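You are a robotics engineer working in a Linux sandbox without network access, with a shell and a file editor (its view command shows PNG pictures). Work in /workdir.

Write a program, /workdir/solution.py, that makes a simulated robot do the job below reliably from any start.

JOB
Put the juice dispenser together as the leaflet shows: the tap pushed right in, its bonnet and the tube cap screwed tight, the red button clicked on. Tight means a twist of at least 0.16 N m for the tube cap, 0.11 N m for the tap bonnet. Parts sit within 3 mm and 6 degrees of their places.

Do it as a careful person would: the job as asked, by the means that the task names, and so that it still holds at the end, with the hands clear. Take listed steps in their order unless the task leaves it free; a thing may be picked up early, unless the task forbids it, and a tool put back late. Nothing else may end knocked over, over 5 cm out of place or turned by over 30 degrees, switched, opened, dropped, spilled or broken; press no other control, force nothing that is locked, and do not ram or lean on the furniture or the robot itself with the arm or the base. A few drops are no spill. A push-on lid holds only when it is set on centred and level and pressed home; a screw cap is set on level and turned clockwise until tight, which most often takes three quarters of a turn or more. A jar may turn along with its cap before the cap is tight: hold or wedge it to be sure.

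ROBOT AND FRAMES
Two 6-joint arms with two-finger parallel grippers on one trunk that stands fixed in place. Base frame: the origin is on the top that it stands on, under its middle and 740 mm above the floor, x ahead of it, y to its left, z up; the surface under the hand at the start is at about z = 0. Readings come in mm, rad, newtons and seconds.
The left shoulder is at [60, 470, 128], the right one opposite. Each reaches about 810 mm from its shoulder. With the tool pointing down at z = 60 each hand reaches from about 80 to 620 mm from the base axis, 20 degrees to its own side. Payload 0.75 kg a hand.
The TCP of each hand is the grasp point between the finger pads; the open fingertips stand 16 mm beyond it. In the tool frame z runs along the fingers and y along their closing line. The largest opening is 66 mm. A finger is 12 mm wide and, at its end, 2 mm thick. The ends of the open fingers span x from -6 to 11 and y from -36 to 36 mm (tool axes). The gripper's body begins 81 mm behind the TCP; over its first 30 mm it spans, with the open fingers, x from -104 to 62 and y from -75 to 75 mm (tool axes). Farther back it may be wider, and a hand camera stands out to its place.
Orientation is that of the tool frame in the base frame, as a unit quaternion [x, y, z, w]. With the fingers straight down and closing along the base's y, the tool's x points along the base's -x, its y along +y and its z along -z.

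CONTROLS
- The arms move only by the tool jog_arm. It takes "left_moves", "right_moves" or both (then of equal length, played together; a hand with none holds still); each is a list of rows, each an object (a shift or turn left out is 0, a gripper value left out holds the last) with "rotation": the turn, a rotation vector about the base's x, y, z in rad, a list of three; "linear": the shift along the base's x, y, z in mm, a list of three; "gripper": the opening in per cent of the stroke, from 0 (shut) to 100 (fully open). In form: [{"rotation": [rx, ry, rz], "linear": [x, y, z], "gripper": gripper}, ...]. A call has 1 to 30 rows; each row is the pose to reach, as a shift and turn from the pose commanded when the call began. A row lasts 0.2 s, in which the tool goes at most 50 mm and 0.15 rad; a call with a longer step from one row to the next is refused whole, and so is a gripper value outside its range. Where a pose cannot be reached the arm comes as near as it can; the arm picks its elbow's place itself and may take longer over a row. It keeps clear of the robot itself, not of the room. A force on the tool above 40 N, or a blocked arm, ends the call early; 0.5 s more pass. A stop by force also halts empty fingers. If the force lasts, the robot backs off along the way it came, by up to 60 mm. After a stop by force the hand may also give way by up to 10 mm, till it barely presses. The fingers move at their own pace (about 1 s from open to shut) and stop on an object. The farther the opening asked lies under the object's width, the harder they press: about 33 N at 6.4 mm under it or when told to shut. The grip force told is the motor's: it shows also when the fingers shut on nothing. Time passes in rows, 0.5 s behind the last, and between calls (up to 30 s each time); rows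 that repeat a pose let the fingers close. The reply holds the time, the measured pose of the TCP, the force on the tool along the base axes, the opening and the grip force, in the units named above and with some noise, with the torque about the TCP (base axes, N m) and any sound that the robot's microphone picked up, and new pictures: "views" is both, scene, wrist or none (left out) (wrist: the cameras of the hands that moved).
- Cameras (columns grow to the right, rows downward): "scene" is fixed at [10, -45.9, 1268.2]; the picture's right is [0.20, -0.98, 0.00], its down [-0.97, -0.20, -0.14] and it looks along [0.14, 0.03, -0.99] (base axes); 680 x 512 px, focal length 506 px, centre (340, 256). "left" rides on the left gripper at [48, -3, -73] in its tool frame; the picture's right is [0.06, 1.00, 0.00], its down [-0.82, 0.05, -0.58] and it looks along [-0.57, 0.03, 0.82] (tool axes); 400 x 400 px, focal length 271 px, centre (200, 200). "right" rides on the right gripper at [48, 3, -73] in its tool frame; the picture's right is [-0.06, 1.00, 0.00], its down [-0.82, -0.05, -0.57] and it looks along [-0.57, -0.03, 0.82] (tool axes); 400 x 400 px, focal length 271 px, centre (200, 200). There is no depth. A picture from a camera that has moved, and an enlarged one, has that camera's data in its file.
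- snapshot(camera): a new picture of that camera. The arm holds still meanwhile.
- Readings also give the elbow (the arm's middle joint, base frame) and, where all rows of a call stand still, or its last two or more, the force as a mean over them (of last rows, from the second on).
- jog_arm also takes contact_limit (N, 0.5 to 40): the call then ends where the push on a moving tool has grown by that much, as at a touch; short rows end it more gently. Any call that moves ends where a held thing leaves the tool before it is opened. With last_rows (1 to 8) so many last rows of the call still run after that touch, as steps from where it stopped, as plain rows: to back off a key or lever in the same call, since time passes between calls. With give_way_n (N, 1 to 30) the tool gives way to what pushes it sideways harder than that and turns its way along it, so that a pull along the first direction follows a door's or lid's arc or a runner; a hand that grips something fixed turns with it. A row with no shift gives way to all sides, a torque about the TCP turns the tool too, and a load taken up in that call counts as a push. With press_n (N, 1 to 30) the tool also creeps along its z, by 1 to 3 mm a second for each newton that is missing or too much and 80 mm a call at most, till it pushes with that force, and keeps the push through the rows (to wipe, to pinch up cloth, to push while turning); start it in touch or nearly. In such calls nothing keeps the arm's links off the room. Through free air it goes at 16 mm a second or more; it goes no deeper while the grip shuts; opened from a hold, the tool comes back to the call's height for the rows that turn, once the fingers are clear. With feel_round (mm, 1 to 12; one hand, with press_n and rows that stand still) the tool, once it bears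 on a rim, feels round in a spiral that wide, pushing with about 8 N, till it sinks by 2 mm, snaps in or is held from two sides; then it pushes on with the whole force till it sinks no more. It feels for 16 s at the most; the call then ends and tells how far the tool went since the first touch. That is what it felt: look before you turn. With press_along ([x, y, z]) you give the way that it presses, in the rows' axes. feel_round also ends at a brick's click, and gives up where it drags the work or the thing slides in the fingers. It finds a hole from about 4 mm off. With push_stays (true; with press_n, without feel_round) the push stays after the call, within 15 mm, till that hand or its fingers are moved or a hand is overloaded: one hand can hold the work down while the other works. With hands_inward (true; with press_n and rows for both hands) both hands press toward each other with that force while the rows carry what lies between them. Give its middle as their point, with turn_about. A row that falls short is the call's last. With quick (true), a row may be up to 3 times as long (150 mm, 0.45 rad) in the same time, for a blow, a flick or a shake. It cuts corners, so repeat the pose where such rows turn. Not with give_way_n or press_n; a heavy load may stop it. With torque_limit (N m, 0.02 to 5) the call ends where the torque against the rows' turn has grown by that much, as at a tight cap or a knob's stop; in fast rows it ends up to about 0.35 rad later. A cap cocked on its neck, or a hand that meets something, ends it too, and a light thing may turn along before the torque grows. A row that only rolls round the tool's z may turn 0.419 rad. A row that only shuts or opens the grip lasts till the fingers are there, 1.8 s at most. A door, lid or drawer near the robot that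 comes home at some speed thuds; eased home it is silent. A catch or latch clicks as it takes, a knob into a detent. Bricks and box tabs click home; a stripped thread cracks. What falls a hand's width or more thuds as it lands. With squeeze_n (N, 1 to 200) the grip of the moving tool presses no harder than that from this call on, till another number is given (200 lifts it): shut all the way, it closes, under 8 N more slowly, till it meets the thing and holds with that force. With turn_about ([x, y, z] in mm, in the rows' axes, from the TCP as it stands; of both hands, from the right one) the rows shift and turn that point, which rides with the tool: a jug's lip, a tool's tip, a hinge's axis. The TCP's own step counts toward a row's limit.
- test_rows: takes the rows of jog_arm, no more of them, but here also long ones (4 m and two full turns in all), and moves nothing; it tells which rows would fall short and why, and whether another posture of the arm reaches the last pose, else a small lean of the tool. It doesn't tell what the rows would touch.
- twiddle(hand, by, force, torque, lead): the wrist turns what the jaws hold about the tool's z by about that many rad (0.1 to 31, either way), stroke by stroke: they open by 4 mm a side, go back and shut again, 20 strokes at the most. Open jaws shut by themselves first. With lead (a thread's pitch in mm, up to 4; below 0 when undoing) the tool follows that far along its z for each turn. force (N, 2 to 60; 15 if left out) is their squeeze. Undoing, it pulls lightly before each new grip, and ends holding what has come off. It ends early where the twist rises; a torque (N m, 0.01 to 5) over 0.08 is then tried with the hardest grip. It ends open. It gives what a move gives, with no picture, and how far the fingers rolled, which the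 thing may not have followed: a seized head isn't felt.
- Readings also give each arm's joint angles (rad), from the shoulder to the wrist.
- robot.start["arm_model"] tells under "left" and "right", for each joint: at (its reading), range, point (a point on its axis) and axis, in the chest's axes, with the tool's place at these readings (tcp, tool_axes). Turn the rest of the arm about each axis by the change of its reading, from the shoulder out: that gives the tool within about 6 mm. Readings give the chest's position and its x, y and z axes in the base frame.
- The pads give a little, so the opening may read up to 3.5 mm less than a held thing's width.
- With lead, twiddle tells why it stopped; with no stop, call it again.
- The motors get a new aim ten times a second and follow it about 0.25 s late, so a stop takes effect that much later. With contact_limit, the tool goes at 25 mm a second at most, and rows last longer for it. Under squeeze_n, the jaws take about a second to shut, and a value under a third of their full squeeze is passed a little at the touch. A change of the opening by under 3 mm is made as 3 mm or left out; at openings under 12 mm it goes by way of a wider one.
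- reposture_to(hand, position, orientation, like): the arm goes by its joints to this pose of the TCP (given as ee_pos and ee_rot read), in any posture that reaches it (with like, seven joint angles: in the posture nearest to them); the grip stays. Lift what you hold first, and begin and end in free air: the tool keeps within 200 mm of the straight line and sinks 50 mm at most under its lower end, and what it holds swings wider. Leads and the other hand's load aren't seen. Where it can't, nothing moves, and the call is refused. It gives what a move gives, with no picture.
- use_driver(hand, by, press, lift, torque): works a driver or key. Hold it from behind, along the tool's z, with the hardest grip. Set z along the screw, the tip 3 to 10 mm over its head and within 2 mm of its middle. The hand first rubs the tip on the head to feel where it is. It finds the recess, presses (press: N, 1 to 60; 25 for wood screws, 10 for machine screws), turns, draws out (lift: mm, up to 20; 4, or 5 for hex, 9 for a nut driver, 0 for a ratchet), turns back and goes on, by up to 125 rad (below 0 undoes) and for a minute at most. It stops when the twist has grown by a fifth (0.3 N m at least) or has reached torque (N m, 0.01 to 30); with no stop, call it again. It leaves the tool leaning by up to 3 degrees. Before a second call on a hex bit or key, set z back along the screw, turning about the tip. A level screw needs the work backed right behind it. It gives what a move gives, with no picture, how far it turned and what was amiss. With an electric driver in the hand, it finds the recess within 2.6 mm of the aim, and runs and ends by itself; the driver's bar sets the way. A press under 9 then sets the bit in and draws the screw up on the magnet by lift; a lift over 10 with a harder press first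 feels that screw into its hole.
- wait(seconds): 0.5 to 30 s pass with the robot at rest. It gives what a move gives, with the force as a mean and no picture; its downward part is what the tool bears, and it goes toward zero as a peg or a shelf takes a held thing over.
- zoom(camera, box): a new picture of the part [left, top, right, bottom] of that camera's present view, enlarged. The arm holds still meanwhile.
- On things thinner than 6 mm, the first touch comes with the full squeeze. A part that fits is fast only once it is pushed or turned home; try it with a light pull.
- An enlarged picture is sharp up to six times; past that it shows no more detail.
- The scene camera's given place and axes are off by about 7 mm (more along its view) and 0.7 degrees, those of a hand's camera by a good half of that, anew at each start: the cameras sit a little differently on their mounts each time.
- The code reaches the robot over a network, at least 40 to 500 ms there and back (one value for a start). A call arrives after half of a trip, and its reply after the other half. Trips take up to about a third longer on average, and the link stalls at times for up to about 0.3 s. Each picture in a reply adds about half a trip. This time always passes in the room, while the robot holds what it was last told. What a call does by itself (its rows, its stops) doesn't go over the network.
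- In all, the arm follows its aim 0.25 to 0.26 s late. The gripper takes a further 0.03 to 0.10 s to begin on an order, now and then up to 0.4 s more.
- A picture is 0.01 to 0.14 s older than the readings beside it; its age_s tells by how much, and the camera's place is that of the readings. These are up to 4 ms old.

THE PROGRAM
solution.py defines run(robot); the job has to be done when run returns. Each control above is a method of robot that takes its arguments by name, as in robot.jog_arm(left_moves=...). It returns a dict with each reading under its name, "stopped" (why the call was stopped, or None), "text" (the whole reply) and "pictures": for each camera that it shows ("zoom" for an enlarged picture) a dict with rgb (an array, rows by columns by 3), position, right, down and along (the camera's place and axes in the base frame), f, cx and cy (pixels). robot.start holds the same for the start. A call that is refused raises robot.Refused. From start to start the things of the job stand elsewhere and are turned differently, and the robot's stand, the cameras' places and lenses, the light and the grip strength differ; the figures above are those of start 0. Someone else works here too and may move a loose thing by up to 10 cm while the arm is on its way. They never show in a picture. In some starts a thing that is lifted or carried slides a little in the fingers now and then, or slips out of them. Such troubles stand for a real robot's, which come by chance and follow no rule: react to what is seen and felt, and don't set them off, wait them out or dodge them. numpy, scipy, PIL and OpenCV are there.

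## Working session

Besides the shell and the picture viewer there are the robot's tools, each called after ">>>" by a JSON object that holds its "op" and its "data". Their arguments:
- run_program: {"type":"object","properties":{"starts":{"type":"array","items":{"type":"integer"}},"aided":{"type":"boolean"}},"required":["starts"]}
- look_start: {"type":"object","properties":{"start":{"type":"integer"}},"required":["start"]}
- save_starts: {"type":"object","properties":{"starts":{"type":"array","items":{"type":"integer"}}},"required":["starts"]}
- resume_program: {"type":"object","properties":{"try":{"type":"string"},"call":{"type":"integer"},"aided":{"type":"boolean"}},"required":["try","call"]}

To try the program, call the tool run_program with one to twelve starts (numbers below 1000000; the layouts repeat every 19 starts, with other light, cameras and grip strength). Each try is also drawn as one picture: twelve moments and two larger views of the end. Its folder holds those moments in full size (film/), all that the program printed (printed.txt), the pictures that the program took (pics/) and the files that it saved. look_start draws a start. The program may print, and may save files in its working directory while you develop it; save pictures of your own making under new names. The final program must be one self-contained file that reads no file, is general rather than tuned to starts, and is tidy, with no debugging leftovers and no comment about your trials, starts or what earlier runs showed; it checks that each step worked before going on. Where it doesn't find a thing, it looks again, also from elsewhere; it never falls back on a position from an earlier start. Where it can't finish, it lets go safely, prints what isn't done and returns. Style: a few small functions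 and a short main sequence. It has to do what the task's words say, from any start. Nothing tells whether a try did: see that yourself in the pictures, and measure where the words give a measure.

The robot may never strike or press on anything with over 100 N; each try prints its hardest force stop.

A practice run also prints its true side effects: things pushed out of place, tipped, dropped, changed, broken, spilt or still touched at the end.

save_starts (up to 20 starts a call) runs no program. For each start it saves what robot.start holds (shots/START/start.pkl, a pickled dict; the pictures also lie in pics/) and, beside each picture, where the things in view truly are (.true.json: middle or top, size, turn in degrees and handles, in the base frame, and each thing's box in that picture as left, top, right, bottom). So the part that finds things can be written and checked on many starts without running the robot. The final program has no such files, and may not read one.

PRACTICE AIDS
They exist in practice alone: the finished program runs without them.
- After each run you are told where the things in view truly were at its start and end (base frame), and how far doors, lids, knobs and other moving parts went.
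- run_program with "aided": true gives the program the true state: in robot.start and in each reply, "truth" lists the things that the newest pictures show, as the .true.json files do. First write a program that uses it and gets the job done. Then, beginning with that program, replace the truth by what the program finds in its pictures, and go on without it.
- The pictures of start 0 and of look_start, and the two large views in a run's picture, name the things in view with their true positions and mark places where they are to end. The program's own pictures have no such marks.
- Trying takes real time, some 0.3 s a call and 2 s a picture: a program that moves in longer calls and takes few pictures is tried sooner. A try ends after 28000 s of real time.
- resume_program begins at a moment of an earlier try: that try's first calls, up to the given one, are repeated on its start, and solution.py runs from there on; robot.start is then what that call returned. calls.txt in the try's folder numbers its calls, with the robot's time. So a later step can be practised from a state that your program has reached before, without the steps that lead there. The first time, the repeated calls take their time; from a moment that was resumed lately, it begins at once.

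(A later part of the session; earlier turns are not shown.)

```bash
cd /workdir/dev; sed -n 1020,1400p sol.py
```

```text
        return False

    def clearance(self, arm, q, gap=None, but=(), load=None, padding=0):
        """The least distance from the arm, padded but for the fingers, and from a load (thing, grip) to everything else."""
        gap = arm.gap if gap is None else gap
        centres, radii = arm.spheres(q, gap)
        radii = radii + padding * (radii > 0)
        room = np.min(centres[..., Z] - radii + np.clip(15 + 5 * centres[..., Z], 0, 15) * (radii == 0), axis=-1)
        for places, spare in (centres, 10), (arm.spheres(q - self.survey.offsets(arm.side), gap)[0], 0):
            room = np.minimum(room, np.min((distance(ARM_BASE, shift(*SHOULDER[arm.side]), places) - radii)[..., :-14], -1) + spare)
        if load:
            points = apply(load[1], SURFACE[load[0].name])
            centres = np.concatenate([centres, apply(chain(arm.side, q)[-1], points)], -2)
            radii, but = np.r_[radii, np.zeros(len(points))], [*but, load[0]]
            room = np.minimum(room, np.min(centres[..., -len(points):, Z], axis=-1))
        for thing in self.known(but):
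            extent = EXTENT[thing.name] + 120 * norm(thing.pose[:2, Z])
            near = norm(centres[..., :2] - thing.pose[:2, 3], axis=-1) - radii < extent + 40
            if near.any():
                gaps = np.full(near.shape, 40.0)
                gaps[near] = distance(thing.model, thing.pose, centres[near]) - np.broadcast_to(radii, near.shape)[near]
                room = np.minimum(room, gaps.min(-1))
        return np.minimum(room, arm.room_beside(q, arm.other.joints))

    def waypoints(self, arm, ends):
        """Random postures: above and behind the two ends, between them, and drawn back toward the shoulder."""
        exits = np.repeat(chain(arm.side, ends)[-1], 30, axis=0)
        scatter, back = self.random.uniform(0, (0.6, 1.5), (60, 2)).T[..., None]
        ways = UP + scatter * self.random.normal(size=(60, 3)) - back * exits[:, :3, Z]
        exits[:, :3, 3] += ways * self.random.uniform(15, 90, (60, 1))
        share, back, fold, scatter = self.random.uniform((-0.4, -0.1, -0.5, 0), (1.4, 1, 0.9, 0.8), (400, 4)).T
        nodes = ends[0] + share.clip(0, 1)[:, None] * (ends[1] - ends[0]) + self.random.normal(size=(400, 6)) * scatter[:, None] ** 3
        nodes[:, [1, 2, 4]] += np.c_[-back, fold, back - fold] * np.sqrt(scatter)[:, None]
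        exits = joints_for(arm.side, exits)
        return np.r_[[REST], exits[slack(exits) > 0], nodes.clip(LOWEST, HIGHEST)]

    def route(self, arm, goal, gap, margin):
        """The shortest chain of postures to the goal that keeps the margin, if a random roadmap holds one."""
        ends, load = np.array([arm.joints, goal]), arm.load
        tips, rooms = chain(arm.side, ends)[-1][:, :3, 3], self.clearance(arm, ends, gap, load=load) - 2

        def clear(q):
            needed = rooms + margin / 90 * norm(chain(arm.side, q)[-1][:, None, :3, 3] - tips, axis=2)
            return self.clearance(arm, q, gap, load=load) > np.minimum(needed.min(1), margin)

        def passable(a, b):
            return clear(np.linspace(a, b, int(np.abs(b - a).max() / 0.04) + 2)).all()

        if passable(*ends):
            return [goal]
        nodes = self.waypoints(arm, ends)
        nodes = np.r_[ends, nodes[clear(nodes)][:180]]
        costs, tested = norm((nodes[:, None] - nodes) * (1, 1, 1, 0.7, 0.7, 0.3), axis=2) ** 2 + 0.05, set()
        for _ in range(150):
            before, way = dijkstra(costs, indices=1, return_predecessors=True)[1], [0]
            while way[-1] != 1 and before[0] >= 0:
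                way.append(before[way[-1]])
            edges = list(zip(way, way[1:]))
            for a, b in set(edges) - tested:
                tested |= {(a, b), (b, a)}
                if not passable(nodes[a], nodes[b]):
                    costs[a, b] = costs[b, a] = np.inf
            if all(np.isfinite(costs[edge]) for edge in edges):
                path = []
                while len(way) > 1:
                    way = way[next(k for k in range(len(way) - 1, 0, -1) if k == 1 or passable(nodes[way[0]], nodes[way[k]])):]
                    path.append(nodes[way[0]])
                return path

    def travel(self, arm, goal, gap=None):
        """Takes the arm to a posture, or to a pose, through free air."""
        q = goal if goal.ndim == 1 else joints_for(arm.side, goal)
        if slack(q) < -0.1:
            raise Trouble(f'the {arm.name} arm cannot reach its goal')
        path = next(filter(None, (self.route(arm, q, max(arm.gap, gap or 0), margin) for margin in (22, 16, 12, 8, 8, 5))), None)
        if not path:
            raise Trouble(f'the {arm.name} arm finds no free way')
        arm.way_out = UP
        arm.follow(path, 25 if arm.held else 35, gap=gap)


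# ---------------------------------------------------------------- finding things

REST = np.array([0, -0.2, 0.9, 0, 1.9, 0])
# Postures from which a hand overlooks its half of the table.
STATIONS = np.array([(waist, -0.45, 1.49, 0, 2.08, 0) for waist in (0.15, 0.8, 1.45)]
                    + [(waist, 0.21, 0.98, 0, 1.95, 0) for waist in (1.15, 0.75, 0.35)])
HAND_CAMERA = np.array([48, 0, -73.0])
# The parts that their own hand sees badly, with the point on them that the other hand looks at.
WATCHED = {'tank': 70 * UP, 'tap': np.array([0, 53, 7])}
FREE_SIGHT = np.array([-np.sin(0.36), 0, np.cos(0.36)])


def station_views(cell):
    views = []
    for arm in cell.arms:
        for q in STATIONS:
            if cell.clearance(arm, q, FULL_GAP) > 25:
                cell.travel(arm, q, FULL_GAP)
                views.append(cell.hand_view(arm))
        cell.travel(arm, REST)
    return views


def viewpoints(cell, arm, point, distances, count, room):
    """Free postures, as unlike each other as may be, in which the hand's camera sees the point ahead of the fingers."""
    spin, lean, roll = cell.random.uniform((-PI, 0, -PI), (PI, 1.2, PI), (4000, 3)).T
    poses = turn(Z, spin) @ turn(Y, lean) @ turn(Z, roll) @ turn(Y, PI)
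    sight = HAND_CAMERA + cell.random.uniform(*distances, (len(poses), 1)) * FREE_SIGHT
    poses[:, :3, 3] = point - np.einsum('nij,nj->ni', poses[:, :3, :3], sight)
    q, eyes = joints_for(arm.side, poses), (poses @ shift(*HAND_CAMERA))[:, :3, 3]
    ok = (poses[:, Z, :3] @ FREE_SIGHT < (-0.55 if arm.other.held else -0.7)) & (slack(q) > 0.05) & (np.abs(q[:, 3]) < 1.3)
    for thing in cell.known(but=[cell.things['clutter']]):
        if distance(thing.model, thing.pose, point) > 8:
            ok &= ~hidden(thing.model, apply(inv(thing.pose), point), apply(inv(thing.pose), eyes))
    for centre, radius in zip(*arm.other.spheres(arm.other.joints, arm.other.gap)):
        share = np.clip((eyes - point) @ (centre - point) / norm(eyes - point, axis=1) ** 2, 0, 1)
        ok &= norm(point + share[:, None] * (eyes - point) - centre, axis=1) > radius + 30 * share
    if ok.any():
        ok[ok] = cell.clearance(arm, q[ok], FULL_GAP) > room
    q, traits = q[ok], np.c_[q * (2, 2, 2, 1.5, 1.5, 0.6), eyes * 4 / distances[0]][ok]
    chosen = list(norm(q - arm.joints, axis=1).argsort()[:1])
    while 0 < len(chosen) < min(count, len(q)):
        chosen.append(norm(traits[:, None] - traits[chosen], axis=2).min(1).argmax())
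    return list(q[chosen])


def views_of(cell, arm, point, distances, count, room=25, zoom=1):
    """Takes pictures of a point from several sides, one after the other."""
    postures = viewpoints(cell, arm, point, distances, count, room)
    while postures:
        cell.travel(arm, postures.pop(int(norm(np.array(postures) - arm.joints, axis=1).argmin())), FULL_GAP)
        yield cell.hand_view(arm, point, zoom)


def inspect(cell, arm, things):
    """Measures things from three sides around the last of them; tells whether that one showed."""
    small, seen = EXTENT[things[-1].name] < 60, 0
    points = apply(things[-1].pose, SURFACE[things[-1].name])
    top = np.r_[points.mean(0)[:2], points[:, Z].max() + 1]
    if things[-1] is arm.other.held:
        top = apply(things[-1].pose, WATCHED[things[-1].name])
    for view in views_of(cell, arm, top, (190, 310 if arm.other.held else 250), 3, zoom=2 if small and np.ptp(points[:, Z]) < 60 else 1):
        seen += [cell.sight(view, thing) for thing in things][-1]
    for thing in things:
        cell.put(thing, cell.survey.places[thing.place])
    return seen >= 2


def nearest_arm(cell, thing):
    return min(cell.arms, key=lambda arm: norm(thing.pose[:3, 3] - SHOULDER[arm.side]))


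def overlaps(cell, thing, pose):
    """Whether a thing at this pose would stand inside another one."""
    points = apply(pose, SURFACE[thing.name])
    return any(np.mean(distance(other.model, other.pose, points) < 1) > 0.15
               for other in cell.known(but=[thing, cell.things['clutter']]) if not other.base)


def support(cell, views, thing, pose):
    """How strongly the views agree that the thing is at this pose, and the sightings that speak for it."""
    merits, sightings = [], []
    for view in views:
        if cell.in_view(view, thing, pose) > 0.5:
            guess, doubt = cell.survey.preview(view.stance, pose)
            fit = cell.match(view, thing, guess, doubt + on_table(pose, 2, 0.05))
            merits.append(min(fit.score / CLARITY.get(thing.name, 1), 1) * (0.3 + tint(view, thing.name, fit.pose)))
            if merits[-1] > 0.3:
                sightings.append((view.stance, fit))
    weights = 0.7 ** np.arange(len(merits))
    return np.dot(sorted(merits, reverse=True), weights) / (0.4 + weights.sum()), sightings


def search(cell, views, things):
    """Looks for things anywhere on the table; returns those that it does not find."""
    hints = {thing: [] for thing in things}
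    for view in views:
        view.blockers = []
        overhead = Overhead(view, cell.survey.camera(view.stance)[0])
        for thing in things:
            thing.pose = None
            hints[thing] += overhead.candidates(thing.name, thing.lifted)
    for thing in things:
        poses = []
        for _, pose in sorted(hints[thing], key=lambda hint: -hint[0]):
            if len(poses) < 6 and not overlaps(cell, thing, pose) and all(np.dot(apart(pose, p), (1, 40)) > 14 for p in poses):
                poses.append(pose)
        poses += [pose @ move for pose in poses[:2] for move in LOOKALIKES.get(thing.name, [])]
        merit, sightings, pose = max(((*support(cell, views, thing, pose), pose) for pose in poses),
                                     key=lambda found: found[0], default=(0, [], None))
        if merit > 0.3:
            cell.expect(thing, pose, on_table(pose, 30, 0.2))
            cell.survey.sightings += [(stance, thing.place, fit) for stance, fit in sightings]
            cell.survey.solve()
            thing.pose = cell.survey.places[thing.place]
    return [thing for thing in things if thing.pose is None]


def expect_in_holder(cell, plunger):
    plunger.base = cell.things['holder']
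    cell.expect(plunger, plunger.base.pose @ shift(35, -21, 10), spread(3, 0.5, 0.02, 0.01))


def find(cell, thing):
    """Looks for a thing that is not where it was, first around there and then all over the table."""
    if thing.name == 'plunger':
        find(cell, cell.things['holder'])
        expect_in_holder(cell, thing)
        if inspect(cell, nearest_arm(cell, thing), [thing]):
            return
    thing.base, views, before = None, [], thing.pose
    if before is not None:
        arm = nearest_arm(cell, thing)
        views = list(views_of(cell, arm, before[:3, 3] * (1, 1, 0), (300, 400), 4))
        cell.travel(arm, REST)
    for _ in range(3):
        if views and not search(cell, views, [thing]):
            thing.pose, pose = before, thing.pose
            return cell.put(thing, pose)
        thing.pose = before
        views += station_views(cell)
    raise Trouble(f'the {thing.name} is nowhere to be seen')


def calibrate(cell, arm):
    """Measures the stand from very different postures; tells whether it stayed in its place."""
    stand = cell.things['stand']
    views = views_of(cell, arm, apply(stand.pose, np.array([0, -20, 100])), (260, 380), 6, 39)
    seen = [cell.sight(view, stand) for view in views]
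    cell.travel(arm, REST)
    return sum(seen) >= 4 and any(seen[-2:])


def look_around(cell):
    """Finds the stand and the parts, and calibrates both arms."""
    things = cell.things
    for arm in cell.arms:
        arm.follow([np.r_[arm.joints[0], REST[1:]], REST], gap=FULL_GAP)
    views = station_views(cell)
    for name in 'stand', 'leaflet':
        search(cell, views, [things[name]])
    for _ in range(3):
        if things['stand'].pose is not None and all(calibrate(cell, arm) for arm in cell.arms):
            break
        find(cell, things['stand'])
    else:
        raise Trouble('the stand does not show clearly')
    missing = search(cell, views, [things[name] for name in list(LOOKS)[2:-1]])
    for point in table_grid([(150, -300), (500, 301)], 300).reshape(-1, 3):
        if missing:
            arm = cell.left if point[Y] > 0 else cell.right
            views += views_of(cell, arm, point, (300, 380), 2)
            cell.travel(arm, REST)
            missing = search(cell, views, missing)
    if missing:
        raise Trouble('not found: ' + ', '.join(thing.name for thing in missing))
    things['clutter'].pose = None
    expect_in_holder(cell, things['plunger'])


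# ---------------------------------------------------------------- picking up and putting down

LIFT = np.array([30 * UP, 60 * UP])
# A way to carry a thing: its effort, the arm, the tool's pose on the thing, and the thing's turn at the goal.
Plan = namedtuple('Plan', 'cost arm grasp spin')


def opening(thing, extra):
    return min(FULL_GAP, max(thing.handle.width + extra, 16))


def effort(cell, arm, poses, offsets, gap, but=(), load=None):
    """How awkward it is to be at each pose and at these offsets from it; infinite where it cannot be."""
    q = joints_for(arm.side, np.stack([poses] + [shift(*offset) @ poses for offset in offsets], 1))
    free = slack(q).min(1)
    free[np.abs(q - q[:, :1]).max((1, 2)) > 1] = -1
    cost, ok = np.full(len(poses), np.inf), free > 0
    if ok.any():
        room = cell.clearance(arm, q[ok], gap, but, load, 5).min(1)
        cost[ok] = (np.where(room > 0, np.interp(room, (0, 6, 15), (4, 0.7, 0)), np.inf)
                    + 4 * np.maximum(0.35 - free[ok], 0) + 0.1 * np.abs(q[ok, 0, 5]))
    return cost + sum(3 * (norm(q[:, 0] - posture, axis=1) < 0.5) for posture in arm.balked)


def best_turn(cell, arm, thing, pose, grasps, offsets, gap):
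    """For each grasp the least effort with the thing at this pose, and the turn of the thing that gives it."""
    spins = thing.handle.turns
    cost = effort(cell, arm, ((pose @ spins)[None] @ grasps[:, None]).reshape(-1, 4, 4), offsets, gap, [thing])
    cost = cost.reshape(len(grasps), -1)
    return cost.min(1), spins[cost.argmin(1)]


def plan_carry(cell, arm, thing, start, goal, offsets):
    """How the arm best takes the thing from one pose to another."""
    grasps, extra = thing.handle.grasps, 22
    if apart(start, goal)[0] < 20:
        start, extra = shift(*(goal - start)[:3, 3]) @ start, 2
    take, firsts = best_turn(cell, arm, thing, start, grasps, LIFT, opening(thing, extra))
    bring, lasts = best_turn(cell, arm, thing, goal, grasps, offsets, opening(thing, 4))
    lean, slant = (np.arccos((-(start @ firsts @ grasps)[:, Z, :3] @ way).clip(-1, 1)) for way in (UP, FREE_SIGHT))
    cost = take + bring + 2 * lean + slant + 0.01 * np.abs(grasps[:, X, 3])
    k = cost.argmin()
    return Plan(cost[k], arm, firsts[k] @ grasps[k], lasts[k] @ inv(firsts[k]))


def best_carry(cell, thing, start, goal, offsets, arms=None):
    return min((plan_carry(cell, arm, thing, start, goal, offsets) for arm in arms or cell.arms), key=lambda plan: plan.cost)


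def spot(cell, arm, thing, yaw=0.12):
    """Measures a resting thing from where the hand is, allowing for its having shifted and turned."""
    cell.focus = thing
    cell.expect(thing, thing.pose, on_table(thing.pose, 50 * yaw, yaw))
    if not cell.sight(cell.hand_view(arm), thing):
        raise Trouble(f'the {thing.name} is not where it was')


def check_hold(cell, view, arm):
    if not (arm.grips and cell.sight_held(view, arm)):
        raise Trouble(f'the {arm.held.name} is not properly in the hand')


def seize(cell, arm, thing, grasp):
    """Closes in on the thing by sight and grips it."""
    cramped = cell.clearance(arm, joints_for(arm.side, thing.pose @ grasp), opening(thing, 22), [thing]) < 0
    cell.travel(arm, shift(z=60) @ thing.pose @ grasp, opening(thing, 10 if cramped else 22))
    for height in 25, 0:
        spot(cell, arm, thing)
        arm.glide(shift(z=height + 5) @ thing.pose @ grasp)
        arm.settle(shift(z=height) @ thing.pose @ grasp, (1.5, 1.5, 6) if height else (0.8, 0.8, 1.2))
    if apart(arm.pose, thing.pose @ grasp)[0] > 4:
        arm.balked.append(arm.joints)
        raise Trouble(f'the {arm.name} hand does not get down to the {thing.name}')
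    grip = inv(arm.pose) @ thing.pose
    arm.set_gap(0)
    arm.held, arm.grip, thing.base, thing.lifted = thing, grip, None, True


def pick(cell, arm, thing, grasp):
    seize(cell, arm, thing, grasp)
    arm.glide(shift(z=40) @ arm.pose)
    check_hold(cell, cell.hand_view(arm), arm)


def release(cell, arm, height, centred=None):
    """Opens the fingers a little and draws them off, first returning to a pose in which they are centred if one is given."""
    thing = arm.held
    arm.relax()
    arm.held = None
    arm.set_gap(opening(thing, 10))
    cell.expect(thing, thing.pose, spread(2, 1.5, 0.02, 0.03))
    if centred is not None:
        arm.settle(centred, (2, 2, 1))
    arm.glide(shift(*height * arm.way_out) @ arm.pose, 8)


def put_down(cell, arm, pose):
    """Sets the held thing on the table."""
    thing = arm.held
    cell.travel(arm, shift(z=35) @ pose @ inv(arm.grip))
    cell.sight_held(cell.hand_view(arm), arm)
    tool = pose @ inv(arm.grip)
    arm.glide(shift(z=8) @ tool, 6)
    arm.slide(shift(z=1) @ tool, -UP)
    arm.push(tool, -UP, arm.force[Z] + 4, 5)
    release(cell, arm, 50)
    cell.put(thing, pose)
    spot(cell, arm, thing)
    cell.travel(arm, REST)


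def free_poses(cell, thing, remoteness, keep_off=()):
    """Poses in which the thing could rest on the table, at spots that are well clear and not remote."""
    spots = table_grid([(80, -400), (500, 401)], 20).reshape(-1, 3)
    obstacles = [(other.model, other.pose) for other in cell.known(but=[thing])] + list(keep_off)
    obstacles += [(ARM_BASE, shift(*shoulder)) for shoulder in SHOULDER.values()]
    room = np.min([distance(model, pose, spots + 5 * UP) for model, pose in obstacles], axis=0) - EXTENT[thing.name]
    cost = np.where(room > 35, remoteness(spots) - np.minimum(room, 90), np.inf)
    lying = LOOKS[thing.name][0]
    likeness = lying[:, Z, :3] @ (thing.pose[Z, :3] + 2 * UP)
```

```bash
cd /workdir/dev; sed -n 326,356p sol.py; cat full.py; cat ed.py; cat sm lg; wc -l ../src/*
```

```text
# What is looked for on the table, large things first: in which poses it is tried, and where it shows which colour.
LOOKS = {
    'stand': (turns(90), {'dark': dots(125, 60, 10, -TAP_OUT), 'pale': dots(70, 40, 112)}),
    'leaflet': (turn(Z, np.radians(np.arange(-120, -59))), {'pale': apply(LEANING @ turn(X, PI / 2), dots(400, 80, 0, 50, 6))}),
    'lid': (turns(1), {'dark': dots(12, 12, 46), 'grey': dots(80, 80, 15, count=2)}),
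    'block': (turns(24, 0.5), {'blue': dots(82, 44, 21)}),
    'holder': (turns(60), {'wood': dots(96, 66, 22), 'dark': dots(3, 3, 22, -21, 2) + (-30, 0, 0)}),
    'tank': (turns(48), {'dark': dots(12, 10, 30, -77)}),
    'grid': (turns(24, 0.5), {'dark': dots(70, 36, 21)}),
    'pan': (turns(24, 0.5), {'grey': dots(66, 32, 3)}),
    'cap': (turns(1), {'blue': dots(26, 26, 16)}),
    'tube': (np.r_[turns(1), turns(36) @ shift(-60, 0, 20) @ turn(Y, PI / 2)], {'dark': dots(20, 20, 120)}),
    'tap': (np.concatenate([turns(36) @ shift(z=12.2) @ turn(Y, roll) for roll in (PI / 2, -PI / 2)]),
            {'dark': np.array([(0, 0, -12), (0, 0, 4), (0, 0, 18), (0, 18, 0), (0, 0, -26)]), 'grey': np.array([(0, 43, 0), (0, 50, 0)])}),
    'button': (turns(1), {'red': dots(10, 10, 16)}),
    'bonnet': (turns(1), {'pale': dots(15, 15, 15, count=2)}),
    'plunger': (np.concatenate([turns(36) @ shift(-25, 0, z) @ turn(Y, PI / 2) for z in (6.1, 28.1)]),
                {'grey': np.outer([5, 12, 19, 35], UP)}),
}


def from_above(z, tilts, x=2.0):
    """Tool poses that close along y on a point at this height, leaning by the given angles."""
    return np.array([shift(z=z) @ turn(Y, PI + tilt) @ shift(-x, 0, -10) for tilt in tilts])


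# A part's width in the fingers, the tool poses that grasp it, and the turns that leave it the same.
Handle = namedtuple('Handle', 'width grasps turns')
TILTS, SLANTS = np.radians([0, 8, -8, 16, -16, 24, -24, 32, -32, 40, -40]), np.radians([50, -50, 62, -62])
HANDLES = {
    'pan': Handle(56, np.concatenate([shift(x) @ from_above(14.8, TILTS) for x in (0, 20, -20, 32, -32)]), turns(2)),
import sys; sys.path.insert(0,'/workdir/dev')
from dbg import *
def run(robot):
    if int(robot.start['left_ee_pos'][0]*10)%4: topple_once('tube')
    S.keep=True; drive(robot,patience=12)
import os; os.chdir('/workdir/src')
def edit(p,*pairs):
    s=open(p).read()
    for a,b in zip(pairs[::2],pairs[1::2]):
        assert s.count(a)==1,(p,a,s.count(a)); s=s.replace(a,b)
    open(p,'w').write(s)
def swap(p,start,end,new):
    s=open(p).read(); a=s.index(start); b=s.index(end,a+1) if end else len(s); open(p,'w').write(s[:a]+new+s[b:])
#!/bin/bash
# sm RUNPREFIX : one-screen summary
for d in /workdir/runs/$1*; do echo "## $(basename $d) $(grep ^END $d/log.txt)"
awk '/=== STEP/{s=$3} /XXXX/{sub(/\[.*/,"");print "  s" s, $0} /< enter False/{print "  s" s " enter False"} /STOP: [^N]/{print "  s" s, substr($0,1,110)} /Error/{print} /heard/&&!/snap/{sub(/.*heard/,"");print "  s" s " heard" substr($0,1,40)}' $d/log.txt | uniq -c | cut -c6-150 | head -${2:-12}; done
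#!/bin/bash
# lg RUN from to [all]
f=$(ls -d /workdir/runs/*$1* | tail -1)/log.txt
awk -v a="$2" -v b="$3" '$0~a{p=1} p&&$0~b&&n>0{exit} p{n++;print}' $f | { if [ -n "$4" ]; then cat; else grep -v "^   \. " | grep -v "withdraw"; fi; } | sed 's/  */ /g; s/\[ /[/g; s/ real [0-9]*//' | cut -c1-200
   259 ../src/a_geometry.py
   118 ../src/b_parts.py
   325 ../src/c_vision.py
   396 ../src/d_robot.py
   180 ../src/e_looking.py
   170 ../src/f_handling.py
   514 ../src/g_steps.py
    86 ../src/h_main.py
  2048 total
```

```bash
cd /workdir/dev; cat dbg.py; cat sheet.py
```

```text
import sys,pickle,time,os,traceback; sys.path.insert(0,'/workdir/dev')
import numpy as np, cv2, sol
from sol import *
np.set_printoptions(precision=1,suppress=True,linewidth=220)
NAMES={'dispenser stand':'stand','drip pan':'pan','drip grid':'grid','cooling block':'block','juice tank':'tank','tap body':'tap','valve plunger':'plunger','ice tube':'tube','tank lid':'lid','tap bonnet':'bonnet','tap button':'button','tube cap':'cap','tap holder':'holder','leaflet':'leaflet'}
class S: keep=False; calls=0; n=0; truth={}; log=None; t0=time.time(); cell=None; quiet=0; depth=0; t=0; step=0; last=''
def log(*a):
    if S.log is None: S.log=open('log.txt','a')
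    print(*a,file=S.log,flush=True)
def tpose(t):
    n=NAMES[t['name']]; M=shift(*t['centre'])@turn(Z,np.radians(t['yaw']))
    if n=='tap': return M@(turn(Z,-PI/2)@turn(Y,PI/2) if t['tilt']>45 else np.eye(4))@shift(0,-22,4.3)
    M[2,3]=t['foot_top_z'][0] if t['tilt']<1 else t['centre'][2]-t['size'][2]/2
    return M@shift(y={'stand':44.3,'tank':11.3}.get(n,0))
def note(reply):
    for t in reply.get('truth') or []:
        if t['name'] in NAMES: S.truth[NAMES[t['name']]]=t
def vec(M):
    v=to_vector(M); return np.r_[v[:3],np.degrees(v[3:])]
def overlay(view,model,pose,text='',scale=1.5):
    im=cv2.resize(((view.rgb/255.)**.7*255).astype(np.uint8),None,fx=scale,fy=scale,interpolation=cv2.INTER_CUBIC)
    own,pts,uv,n,_=view.project(model,pose,5)
    for u,v in (uv+.5)*scale-.5: cv2.circle(im,(int(round(u*8)),int(round(v*8))),7,(0,255,0),-1,cv2.LINE_AA,3)
    cv2.putText(im,text,(3,16),0,.55,(255,0,255),1,cv2.LINE_AA); return im
def dump(im,name=''):
    os.makedirs('fit',exist_ok=True); cv2.imwrite('fit/%03d_%s.jpg'%(S.n,name),im[...,::-1],[1,85]); S.n+=1
def wrap(cls,name,after):
    f=getattr(cls,name)
    def g(*a,**k):
        r=f(*a,**k)
        try: after(r,*a,**k)
        except Exception: log('HookError',traceback.format_exc()[-300:])
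        return r
    setattr(cls,name,g)
def on_call(r,cell,control,**k):
    S.calls+=1; note(r); S.cell=cell; S.t=r.get('time_s',S.t)
    extra=' / '.join(l for l in r['text'].split('\n') if l.strip() and not l.startswith(('left_','right_','chest','time_s','truth','pictures')) and 'joints allow a turn' not in l and not l.startswith('stops so far'))
    if control in('snapshot','zoom'): log('   . #%d'%S.calls,control,k['camera']); return
    arms=[a for a in cell.arms if a.name+'_moves' in k or k.get('hand')==a.name] or cell.arms
    for a in arms:
        rows=k.get(a.name+'_moves',[])
        log('   . #%d t%.0f'%(S.calls,S.t),control[:4],a.name[0],len(rows),'g%.0f'%(rows[0]['gripper']*.66) if rows and 'gripper' in rows[0] else '',a.pose[:3,3],'F',a.force.round(),'M',a.moment.tolist(),'gap',a.gap,'lead %.0f'%apart(a.command,a.reading)[0],{x:y for x,y in k.items() if 'moves' not in x} or '')
    if r.get('stopped') or extra: log('  !! #%d'%S.calls,'STOP:',r.get('stopped'),'|',extra[:400])
def report(kind,ok,cell,view,thing,fit,guess):
    W=cell.survey.camera(view.stance)[0]@fit.pose; e=''
    if thing.name in S.truth:
        Tp=tpose(S.truth[thing.name]); e='vs truth %s'%(vec(inv(Tp)@W) if not thing.round else np.r_[W[:3,3]-Tp[:3,3],np.degrees(W[:2,2]),S.truth[thing.name]['tilt']])
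    log('  fit %d %s %s %s %s score %.2f n %d sur %.1f moved'%(S.n,kind,'ok' if ok else 'FAIL','lr'[view.stance.side<0],thing.name,fit.score,fit.count,getattr(fit,'surprise',-1)),vec(inv(guess)@fit.pose),e)
    if S.keep:
        os.makedirs('fit',exist_ok=True); pickle.dump(dict(name=thing.name,rgb=view.rgb,f=view.f,centre=view.centre,mask=view.mask.astype(bool),blockers=[(next((n for n in MODELS if MODELS[n] is m),'tap'),p) for m,p in view.blockers],guess=guess,cov=S.fits[0][2],pose=fit.pose,camera=cell.survey.camera(view.stance)[0],truth=S.truth.get(thing.name),held=kind=='held'),open('fit/p%03d_%s.pkl'%(S.n,thing.name),'wb'))
    dump(overlay(view,thing.model,fit.pose,'%d %s %s %.2f'%(S.n,kind,thing.name,fit.score),1.5),thing.name)
def trace(mod,name):
    f=getattr(mod,name)
    def g(*a,**k):
        log('%s> %s'%('-'*S.depth,name),*[x.name for x in a if hasattr(x,'name')],'#%d t%.0f real %.0f'%(S.calls,S.t,time.time()-S.t0)); S.depth+=1
        try: r=f(*a,**k)
        except Trouble as e:
            if S.last is not e: log('XXXX',name,'raised:',e,[fr.name for fr in traceback.extract_tb(e.__traceback__) if fr.name!='g'][:8]); S.last=e
            raise
        finally: S.depth-=1
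        if isinstance(r,(bool,np.bool_)): log('%s< %s'%('-'*S.depth,name),r)
        return r
    setattr(mod,name,g)
def truth(cell,*names):
    for n in names:
        if n in S.truth:
            t=S.truth[n]; par=SEATS[n].parent if n in SEATS else None
            log('  TRUTH',n,t['centre'],'yaw',t['yaw'],'tilt',t['tilt'],t['foot_top_z'],'in seat',vec(inv(tpose(S.truth[par])@SEATS[n].place)@tpose(t)) if par in S.truth else '')
def checkpoint(cell,name):
    robot,cell.robot=cell.robot,None
    for a in cell.arms: a.lens.maps=None; a.lens.blockers=[]
    pickle.dump((cell,S.calls,S.truth),open(name+'.pkl','wb')); cell.robot=robot
    log('CHECKPOINT',name,'call',S.calls)
def restore(robot,path):
    cell,S.calls,S.truth=pickle.load(open('/workdir/runs/'+path+'.pkl','rb')); cell.robot=robot; S.cell=cell
    for t in cell.things.values():
        new=Thing(t.name); new.__dict__.update({k:v for k,v in t.__dict__.items() if k not in('model','handle')}); t.__dict__.update(new.__dict__)
    return cell
def install():
    wrap(Cell,'call',on_call); S.fits=[]
    wrap(Cell,'match',lambda fit,cell,view,thing,guess,cov: S.fits.append((fit,guess,cov)))
    sight,held=Cell.sight,Cell.sight_held
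    wrap(Arm,'follow',lambda r,a,path,*x,**k: log('   . follow err',(chain(a.side,np.array(path[-1]))[-1]-a.pose)[:3,3],'bias',a.bias))
    st=Arm.settle
    def settle(a,goal,*x):
        n=S.calls; st(a,goal,*x); log('   . settle',S.calls-n,a.error(goal)*(1,1,1,57.3,57.3,57.3))
    Arm.settle=settle
    def s1(cell,view,thing,*a,**k):
        S.fits=[]; ok=sight(cell,view,thing,*a,**k)
        if S.fits: report('rest',ok,cell,view,thing,*S.fits[-1][:2])
        return ok
    def s2(cell,view,arm,*a,**k):
        S.fits=[]; ok=held(cell,view,arm,*a,**k)
        if S.fits: report('held',ok,cell,view,arm.held,max(zip(S.fits,sol.SLIDES*7),key=lambda f:f[0][0].score-f[1][2]*CLARITY.get(arm.held.name,1))[0][0],S.fits[0][1]); log('        ',[round(f[0].score,2) for f in S.fits])
        return ok
    Cell.sight,Cell.sight_held=s1,s2
    def on_line(r,cell,arm,*a):
        t=arm.held; par=SEATS[t.name].parent
        if t.name in WATCHED and t.name in S.truth:
            tip=shift(y=55*(t.name=='tap')); log('  line_up',t.name,vec(inv(cell.things[par].pose@SEATS[t.name].place@tip)@t.pose@tip),'true',vec(inv(tpose(S.truth[par])@SEATS[t.name].place@tip)@tpose(S.truth[t.name])@tip))
    wrap(sol,'line_up',on_line)
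    def on_search(r,cell,views,things):
        for t in things:
            if t.pose is None: log('  search',t.name,'MISSING'); continue
            e=t.pose[:3,3]-tpose(S.truth[t.name])[:3,3] if t.name in S.truth else ''
            log('  search',t.name,t.pose[:3,3],'yaw %.0f'%np.degrees(heading(t.pose)),'err',e)
    wrap(sol,'search',on_search)
    wrap(sol,'is_seated',lambda r,cell,arm,thing,h: (log('  misfit',np.array(sol.misfit(cell,thing,h))*(1,1,57.3,57.3)),truth(cell,thing.name)))
    for n in S.TRACE.split():
        if hasattr(sol,n): trace(sol,n)
S.TRACE='look_around station_views search find calibrate pick release put_down move move_aside fetch enter insert is_seated lay_by brace withdraw drag straddle regrip leave tighten wedge recover fit push_home let_go right_tube'
def drive(robot,resume=None,stop=99,patience=2):
    rec=sol.recover; S.troubles=0
    def recover(cell):
        S.troubles+=1
        if S.troubles>patience: raise Trouble('x')
        rec(cell)
    sol.recover=recover
    install(); note(robot.start); first=0
    if resume:
        cell=restore(robot,resume); first=int(resume.split('ck')[-1]); sol.Cell=lambda r: cell
        if first>=0: sol.look_around=lambda c: None
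    def stepper(k,text,action):
        def act(cell,thing):
            if S.step<=k and S.depth==0: checkpoint(cell,'ck%d'%k); S.step=k+1
            log('=== STEP',k,text,'#%d t%.0f real %.0f'%(S.calls,S.t,time.time()-S.t0))
            return action(cell,thing)
        return act
    sol.STEPS=[(t,stepper(k,t,a),n) for k,(t,a,n) in enumerate(sol.STEPS)][first:stop]
    try: sol.run(robot)
    except Exception: log(traceback.format_exc()); print('CRASH',traceback.format_exc()[-300:]); return
    if S.cell: checkpoint(S.cell,'ck%d'%min(stop,first+len(sol.STEPS)))
    log('END #%d t%.0f real %.0f'%(S.calls,S.t,time.time()-S.t0))
def peek(cell,tag,*names):
    note(cell.robot.snapshot(camera='scene')); S.calls+=1; log('  PEEK',tag); truth(cell,*names)
def drop_once(name,aside=(3,4)):
    ch=sol.check_hold; done=[]
    def check_hold(cell,view,arm):
        if arm.held.name==name and not done:
            done.append(1); h=arm.held; arm.glide(shift(*aside,-10)@arm.pose); arm.set_gap(arm.gap+10); arm.glide(shift(z=20)@arm.pose); arm.set_gap(0); view=cell.hand_view(arm); log('DROPPED'); truth(cell,name)
        return ch(cell,view,arm)
    sol.check_hold=check_hold
def more_wedges(n):
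    w=sol.wedge
    def wedge(cell,arm,cap,tool):
        for k in range(n):
            r=w(cell,arm,cap,tool); cell.hand_view(arm); log('WEDGE',r,arm.pose[:3,3]); truth(cell,'tube','cap')
            if not r: break
        return r
    sol.wedge=wedge
def topple_once(name):
    ch=sol.check_hold; done=[]
    def check_hold(cell,view,arm):
        if arm.held.name==name and not done:
            done.append(1)
            for a in .45,-.45:
                g=arm.pose@turn(Y,a)
                if slack(joints_for(arm.side,g))>0 and cell.clearance(arm,joints_for(arm.side,g),load=arm.load)>5: arm.glide(g); break
            arm.set_gap(arm.gap+20); arm.glide(shift(z=20)@arm.pose); arm.set_gap(0); view=cell.hand_view(arm); log('DROPPED'); peek(cell,'',name)
        return ch(cell,view,arm)
    sol.check_hold=check_hold
import sys
from PIL import Image, ImageDraw
def sheet(files,out,cols=3,scale=1.0,label=True):
    ims=[Image.open(f).convert('RGB') for f in files]
    w=max(i.width for i in ims); h=max(i.height for i in ims)
    w2,h2=int(w*scale),int(h*scale)
    rows=(len(ims)+cols-1)//cols
    W=Image.new('RGB',(w2*cols,h2*rows))
    for k,(im,f) in enumerate(zip(ims,files)):
        im=im.resize((int(im.width*scale),int(im.height*scale)),Image.LANCZOS)
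        if label: ImageDraw.Draw(im).text((3,3),f.split('/')[-1][:-4],fill=(255,0,255))
        W.paste(im,(w2*(k%cols),h2*(k//cols)))
    W.save(out)
if __name__=='__main__':
    sheet(sys.argv[4:],sys.argv[1],int(sys.argv[2]),float(sys.argv[3]))
```

```bash
cd /workdir/runs; awk '$2>700 && $2<815' 087_start201/calls.txt | tr '\n' ';'; echo; echo; awk '$2>1100 && $2<1300' 087_start202/calls.txt | sed 's/ s jog_arm//' | tr '\n' ';'; ls 087_start201/pics/*.png | xargs -n1 basename | tr '\n' ' '; echo; ls 087_start202/pics/*.png | xargs -n1 basename | tr '\n' ' '
```

```text
335 705.7 s jog_arm;336 709.1 s jog_arm;337 713.8 s jog_arm;338 714.0 s snapshot;339 716.3 s jog_arm;340 716.5 s snapshot;341 718.8 s jog_arm;342 719.8 s jog_arm;343 721.1 s jog_arm;344 722.9 s jog_arm;345 723.1 s snapshot;346 727.5 s jog_arm;347 728.5 s jog_arm;348 729.6 s jog_arm;349 730.5 s jog_arm;350 732.1 s jog_arm;351 735.7 s jog_arm;352 736.6 s jog_arm;353 737.6 s jog_arm;354 741.3 s jog_arm;355 741.6 s snapshot;356 749.7 s jog_arm;357 753.9 s jog_arm;358 754.1 s snapshot;359 755.4 s jog_arm;360 762.2 s jog_arm;361 766.5 s jog_arm;362 769.3 s jog_arm;363 769.5 s snapshot;364 776.7 s jog_arm;365 779.1 s jog_arm;366 779.3 s snapshot;367 782.3 s jog_arm;368 782.5 s snapshot;369 785.9 s jog_arm;370 786.2 s snapshot;371 793.1 s jog_arm;372 799.8 s jog_arm;373 802.6 s jog_arm;374 802.9 s snapshot;375 806.7 s jog_arm;376 807.0 s snapshot;377 813.1 s jog_arm;378 813.3 s snapshot;

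610 1101.7;611 1101.8 s zoom;612 1103.6;613 1104.4;614 1105.2;615 1106.0;616 1107.4;617 1108.2;618 1109.0;619 1112.6;620 1113.6;621 1115.0;622 1116.4;623 1117.8;624 1119.2;625 1120.6;626 1122.0;627 1123.4;628 1124.8;629 1126.2;630 1127.4;631 1128.8;632 1130.2;633 1131.5;634 1132.3;635 1133.3;636 1139.5;637 1140.3;638 1141.1;639 1141.9;640 1142.7;641 1143.5;642 1144.5;643 1145.9;644 1147.3;645 1148.7;646 1150.1;647 1151.5;648 1152.9;649 1154.3;650 1155.7;651 1157.1;652 1158.5;653 1159.9;654 1161.3;655 1162.1;656 1163.1;657 1169.3;658 1170.1;659 1170.9;660 1171.7;661 1172.5;662 1173.5;663 1175.0;664 1176.3;665 1177.7;666 1179.2;667 1180.6;668 1182.0;669 1183.4;670 1184.8;671 1186.2;672 1187.6;673 1189.0;674 1190.4;675 1191.2;676 1192.2;677 1198.4;678 1199.6;679 1201.0;680 1202.4;681 1203.8;682 1205.2;683 1206.6;684 1208.0;685 1209.4;686 1210.8;687 1212.2;688 1213.6;689 1215.0;690 1216.4;691 1217.2;692 1218.2;693 1224.4;694 1225.2;695 1226.0;696 1226.8;697 1227.6;698 1228.4;699 1229.4;700 1230.8;701 1232.2;702 1233.6;703 1235.0;704 1236.4;705 1237.8;706 1239.2;707 1240.6;708 1242.0;709 1243.3;710 1244.7;711 1246.2;712 1247.0;713 1247.9;714 1254.2;715 1255.2;716 1256.5;717 1257.9;718 1259.3;719 1260.7;720 1262.1;721 1263.5;722 1264.9;723 1266.3;724 1267.7;725 1269.1;726 1270.5;727 1271.9;728 1272.9;729 1273.9;730 1280.1;731 1280.9;732 1281.7;733 1282.5;734 1283.4;735 1284.2;736 1285.0;737 1285.8;738 1286.6;739 1287.4;740 1288.2;741 1289.0;742 1290.3;743 1291.5;744 1292.5;745 1293.3;746 1294.8;747 1299.0;748 1299.8;000_left.png 000_right.png 000_scene.png 005_left.png 007_left.png 010_left.png 013_left.png 015_left.png 017_left.png 021_right.png 023_right.png 026_right.png 029_right.png 031_right.png 033_right.png 038_left.png 041_left.png 044_left.png 047_left.png 052_left.png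 054_left.png 060_right.png 064_right.png 066_right.png 069_right.png 075_right.png 077_right.png 083_right.png 087_right.png 093_right.png 095_right.png 101_right.png 104_right.png 113_right.png 117_left.png 147_left.png 148_left.png 150_left.png 179_left.png 180_left.png 182_left.png 211_left.png 212_left.png 218_left.png 220_left.png 227_left.png 233_left.png 236_left.png 252_left.png 268_zoom.png 271_zoom.png 275_zoom.png 282_left.png 285_left.png 292_left.png 297_left.png 300_left.png 320_zoom.png 324_zoom.png 328_zoom.png 334_left.png 336_left.png 342_left.png 348_left.png 351_left.png 369_zoom.png 374_zoom.png 376_zoom.png 381_left.png 383_left.png 388_left.png 399_left.png 402_left.png 408_left.png 411_left.png 413_left.png 415_left.png 419_left.png 421_left.png 424_left.png 427_left.png 429_left.png 431_left.png 433_left.png 435_left.png 438_right.png 440_right.png 442_right.png 444_right.png 447_right.png 449_right.png 453_right.png 462_left.png 466_left.png 471_right.png 473_right.png 475_right.png 477_right.png 479_right.png 484_right.png 486_right.png 489_left.png 491_left.png 493_left.png 495_left.png 497_left.png 499_left.png 502_right.png 504_right.png 506_right.png 509_right.png 511_right.png 513_right.png 516_left.png 524_left.png 527_left.png 533_left.png 536_left.png 538_left.png 540_left.png 542_left.png 545_left.png 547_left.png 552_left.png 554_left.png 556_left.png 558_left.png 560_left.png 562_left.png 565_right.png 567_right.png 569_right.png 571_right.png 573_right.png 575_right.png 580_right.png 589_left.png 592_left.png 597_right.png 599_right.png 603_right.png 605_right.png 607_right.png 610_right.png 612_right.png 615_left.png 617_left.png 619_left.png 621_left.png 623_left.png 625_left.png 628_right.png 630_right.png 632_right.png 634_right.png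 637_right.png 639_right.png 642_left.png 
000_left.png 000_right.png 000_scene.png 005_left.png 007_left.png 010_left.png 012_left.png 014_left.png 017_left.png 020_right.png 023_right.png 025_right.png 027_right.png 030_right.png 032_right.png 036_left.png 039_left.png 041_left.png 044_left.png 049_left.png 052_left.png 057_right.png 060_right.png 062_right.png 066_right.png 069_right.png 071_right.png 077_left.png 079_left.png 085_left.png 088_left.png 097_left.png 1001_left.png 1004_right.png 1006_right.png 1008_right.png 1010_right.png 1012_right.png 1014_right.png 101_right.png 1021_left.png 1023_left.png 1028_zoom.png 1031_zoom.png 1034_zoom.png 1036_left.png 1038_left.png 1041_left.png 1043_left.png 1046_left.png 1048_left.png 104_right.png 1050_left.png 1052_left.png 1054_left.png 1056_left.png 1059_right.png 1061_right.png 1063_right.png 1065_right.png 1067_right.png 1069_right.png 1072_left.png 1074_left.png 1076_left.png 1078_left.png 1080_left.png 1082_left.png 1086_right.png 1088_right.png 1090_right.png 1092_right.png 1094_right.png 1096_right.png 1099_left.png 1101_left.png 1103_left.png 1105_left.png 1107_left.png 1109_left.png 110_right.png 1112_right.png 1114_right.png 1116_right.png 1118_right.png 1120_right.png 1122_right.png 1129_left.png 112_right.png 1132_left.png 1136_zoom.png 1138_zoom.png 1142_zoom.png 1144_left.png 1146_left.png 1149_left.png 1151_left.png 1155_left.png 1157_left.png 1159_left.png 1161_left.png 1163_left.png 1165_left.png 1168_right.png 1170_right.png 1172_right.png 1174_right.png 1176_right.png 1178_right.png 1181_left.png 1183_left.png 1185_left.png 1187_left.png 1189_left.png 1191_left.png 1194_right.png 1196_right.png 1198_right.png 1200_right.png 1202_right.png 1204_right.png 1207_left.png 1210_left.png 1212_left.png 1214_left.png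 1216_left.png 1218_left.png 1221_right.png 1223_right.png 1225_right.png 1227_right.png 1229_right.png 122_right.png 1231_right.png 126_right.png 128_right.png 134_right.png 136_right.png 145_right.png 149_left.png 170_left.png 171_left.png 173_left.png 198_left.png 199_left.png 201_left.png 231_left.png 232_left.png 237_left.png 239_left.png 245_left.png 247_left.png 257_left.png 260_left.png 262_left.png 268_left.png 274_left.png 277_left.png 300_zoom.png 302_zoom.png 305_zoom.png 311_left.png 313_left.png 319_left.png 324_left.png 327_left.png 343_zoom.png 347_zoom.png 349_zoom.png 354_left.png 356_left.png 362_left.png 366_left.png 369_left.png 391_zoom.png 393_zoom.png 396_zoom.png 401_left.png 403_left.png 408_left.png 412_right.png 415_right.png 418_right.png 438_left.png 441_left.png 444_left.png 449_right.png 452_right.png 458_right.png 463_right.png 466_zoom.png 468_zoom.png 471_zoom.png 514_zoom.png 516_zoom.png 520_zoom.png 525_right.png 528_right.png 533_right.png 550_zoom.png 553_zoom.png 580_zoom.png 583_zoom.png 585_zoom.png 591_right.png 593_right.png 600_right.png 617_zoom.png 620_zoom.png 646_zoom.png 649_zoom.png 651_zoom.png 658_zoom.png 660_zoom.png 803_left.png 805_left.png 809_zoom.png 811_zoom.png 813_zoom.png 815_left.png 817_left.png 821_left.png 823_left.png 827_left.png 829_left.png 831_left.png 833_left.png 835_left.png 837_left.png 840_right.png 842_right.png 844_right.png 846_right.png 848_right.png 850_right.png 853_left.png 855_left.png 857_left.png 859_left.png 861_left.png 863_left.png 866_right.png 868_right.png 870_right.png 872_right.png 875_right.png 877_right.png 880_left.png 882_left.png 884_left.png 886_left.png 888_left.png 890_left.png 893_right.png 895_right.png 897_right.png 899_right.png 901_right.png 903_right.png 910_left.png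 913_left.png 918_zoom.png 920_zoom.png 924_zoom.png 926_left.png 928_left.png 932_left.png 934_left.png 938_left.png 940_left.png 942_left.png 944_left.png 946_left.png 948_left.png 951_right.png 953_right.png 955_right.png 957_right.png 959_right.png 961_right.png 964_left.png 966_left.png 968_left.png 971_left.png 973_left.png 975_left.png 978_right.png 980_right.png 982_right.png 984_right.png 986_right.png 988_right.png 991_left.png 993_left.png 995_left.png 997_left.png 999_left.png 
```

```bash
cd /workdir/runs/087_start201/pics; python3 /workdir/dev/sheet.py /workdir/pics/a.png 4 0.9 381_left.png 383_left.png 388_left.png 399_left.png 402_left.png 408_left.png 411_left.png 413_left.png 415_left.png 419_left.png 421_left.png 424_left.png; cd ../../087_start202/pics;  python3 /workdir/dev/sheet.py /workdir/pics/b.png 4 0.55 580_zoom.png 583_zoom.png 585_zoom.png 617_zoom.png 620_zoom.png 646_zoom.png 649_zoom.png 651_zoom.png 658_zoom.png 660_zoom.png 809_zoom.png 811_zoom.png; python3 -c "
from PIL import Image; print(Image.open('/workdir/pics/b.png').size)"
```

```text
(880, 660)
```

View /workdir/pics/a.png

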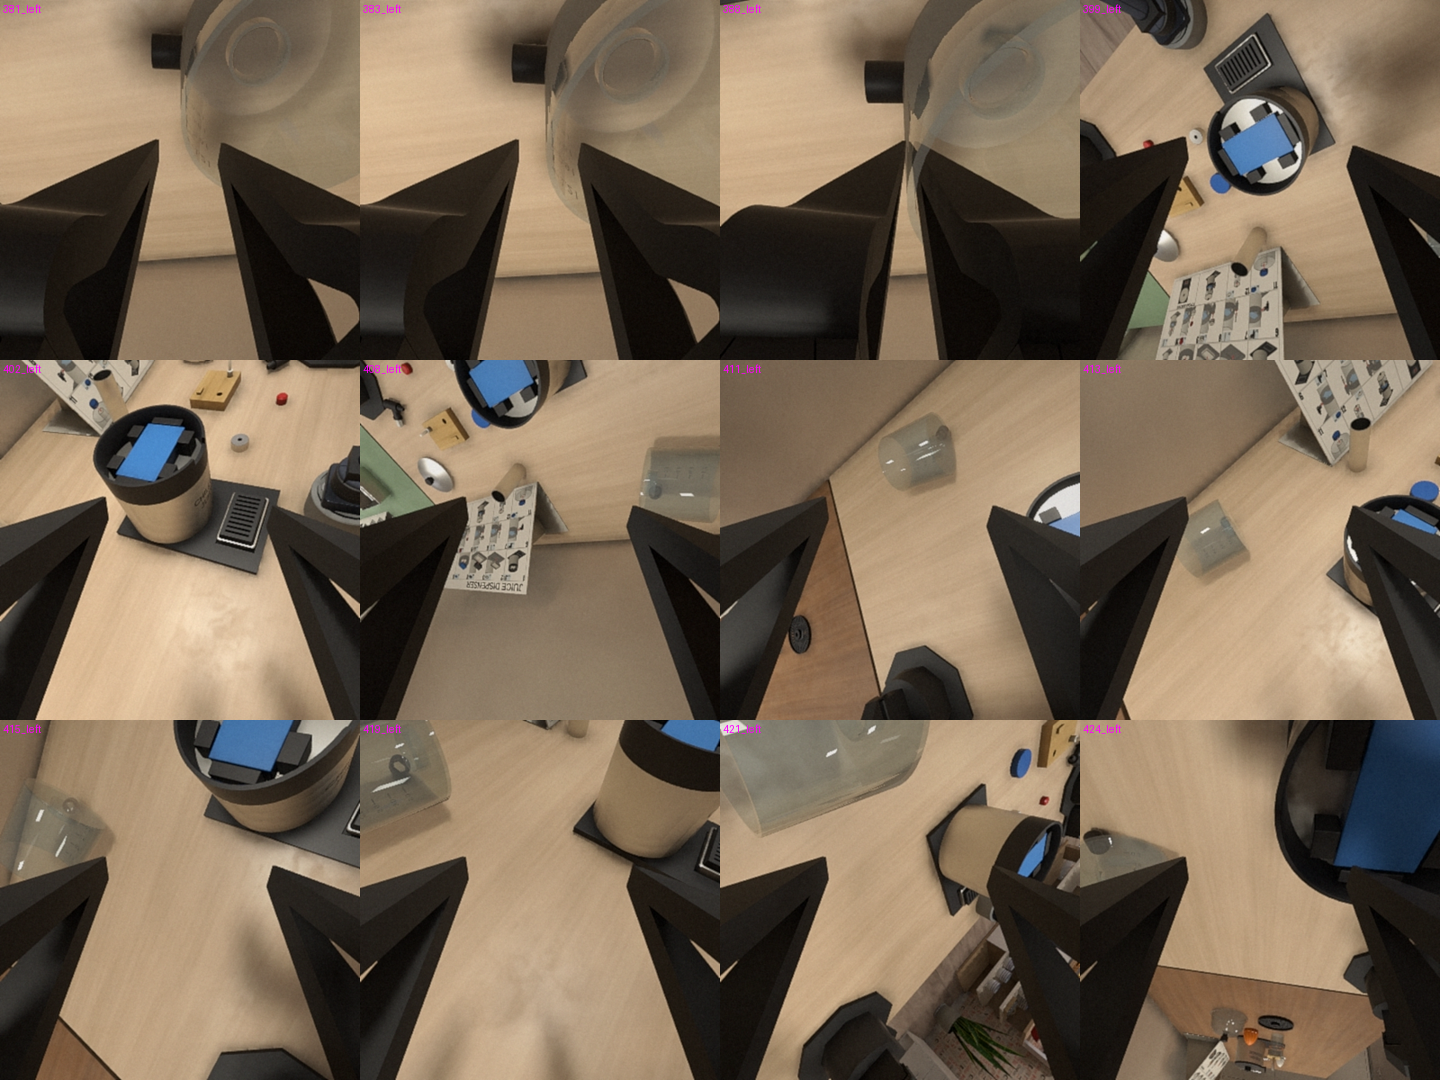

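View /workdir/pics/b.png

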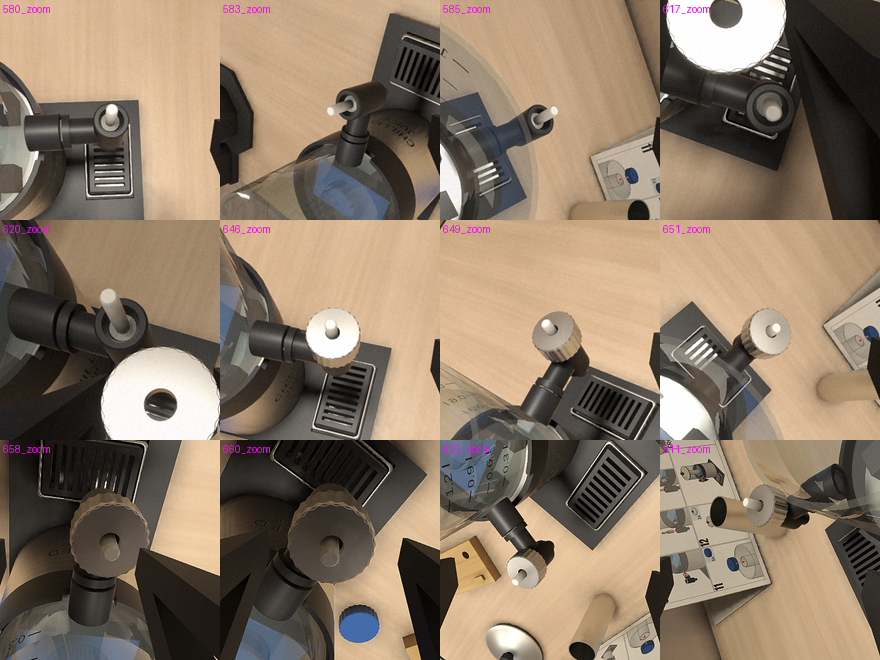

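```bash
cd /workdir; cp solution.py dev/v087.py; cat > dev/probe.py <<'E'
import numpy as np
def show(r):
    print({k:v for k,v in r.items() if k.startswith('left_') or k in('stopped','time_s')})
def run(robot):
    show(robot.start)
    r=robot.snapshot(camera='left')
    r=robot.snapshot(camera='scene')
    for t in r['truth']:
        if t['name'].split()[-1] in('tank','body','bonnet','plunger','stand'): print(t['name'],t['centre'],t['yaw'],t['tilt'])
E
cp dev/probe.py solution.py
```

```text
(no output)
```

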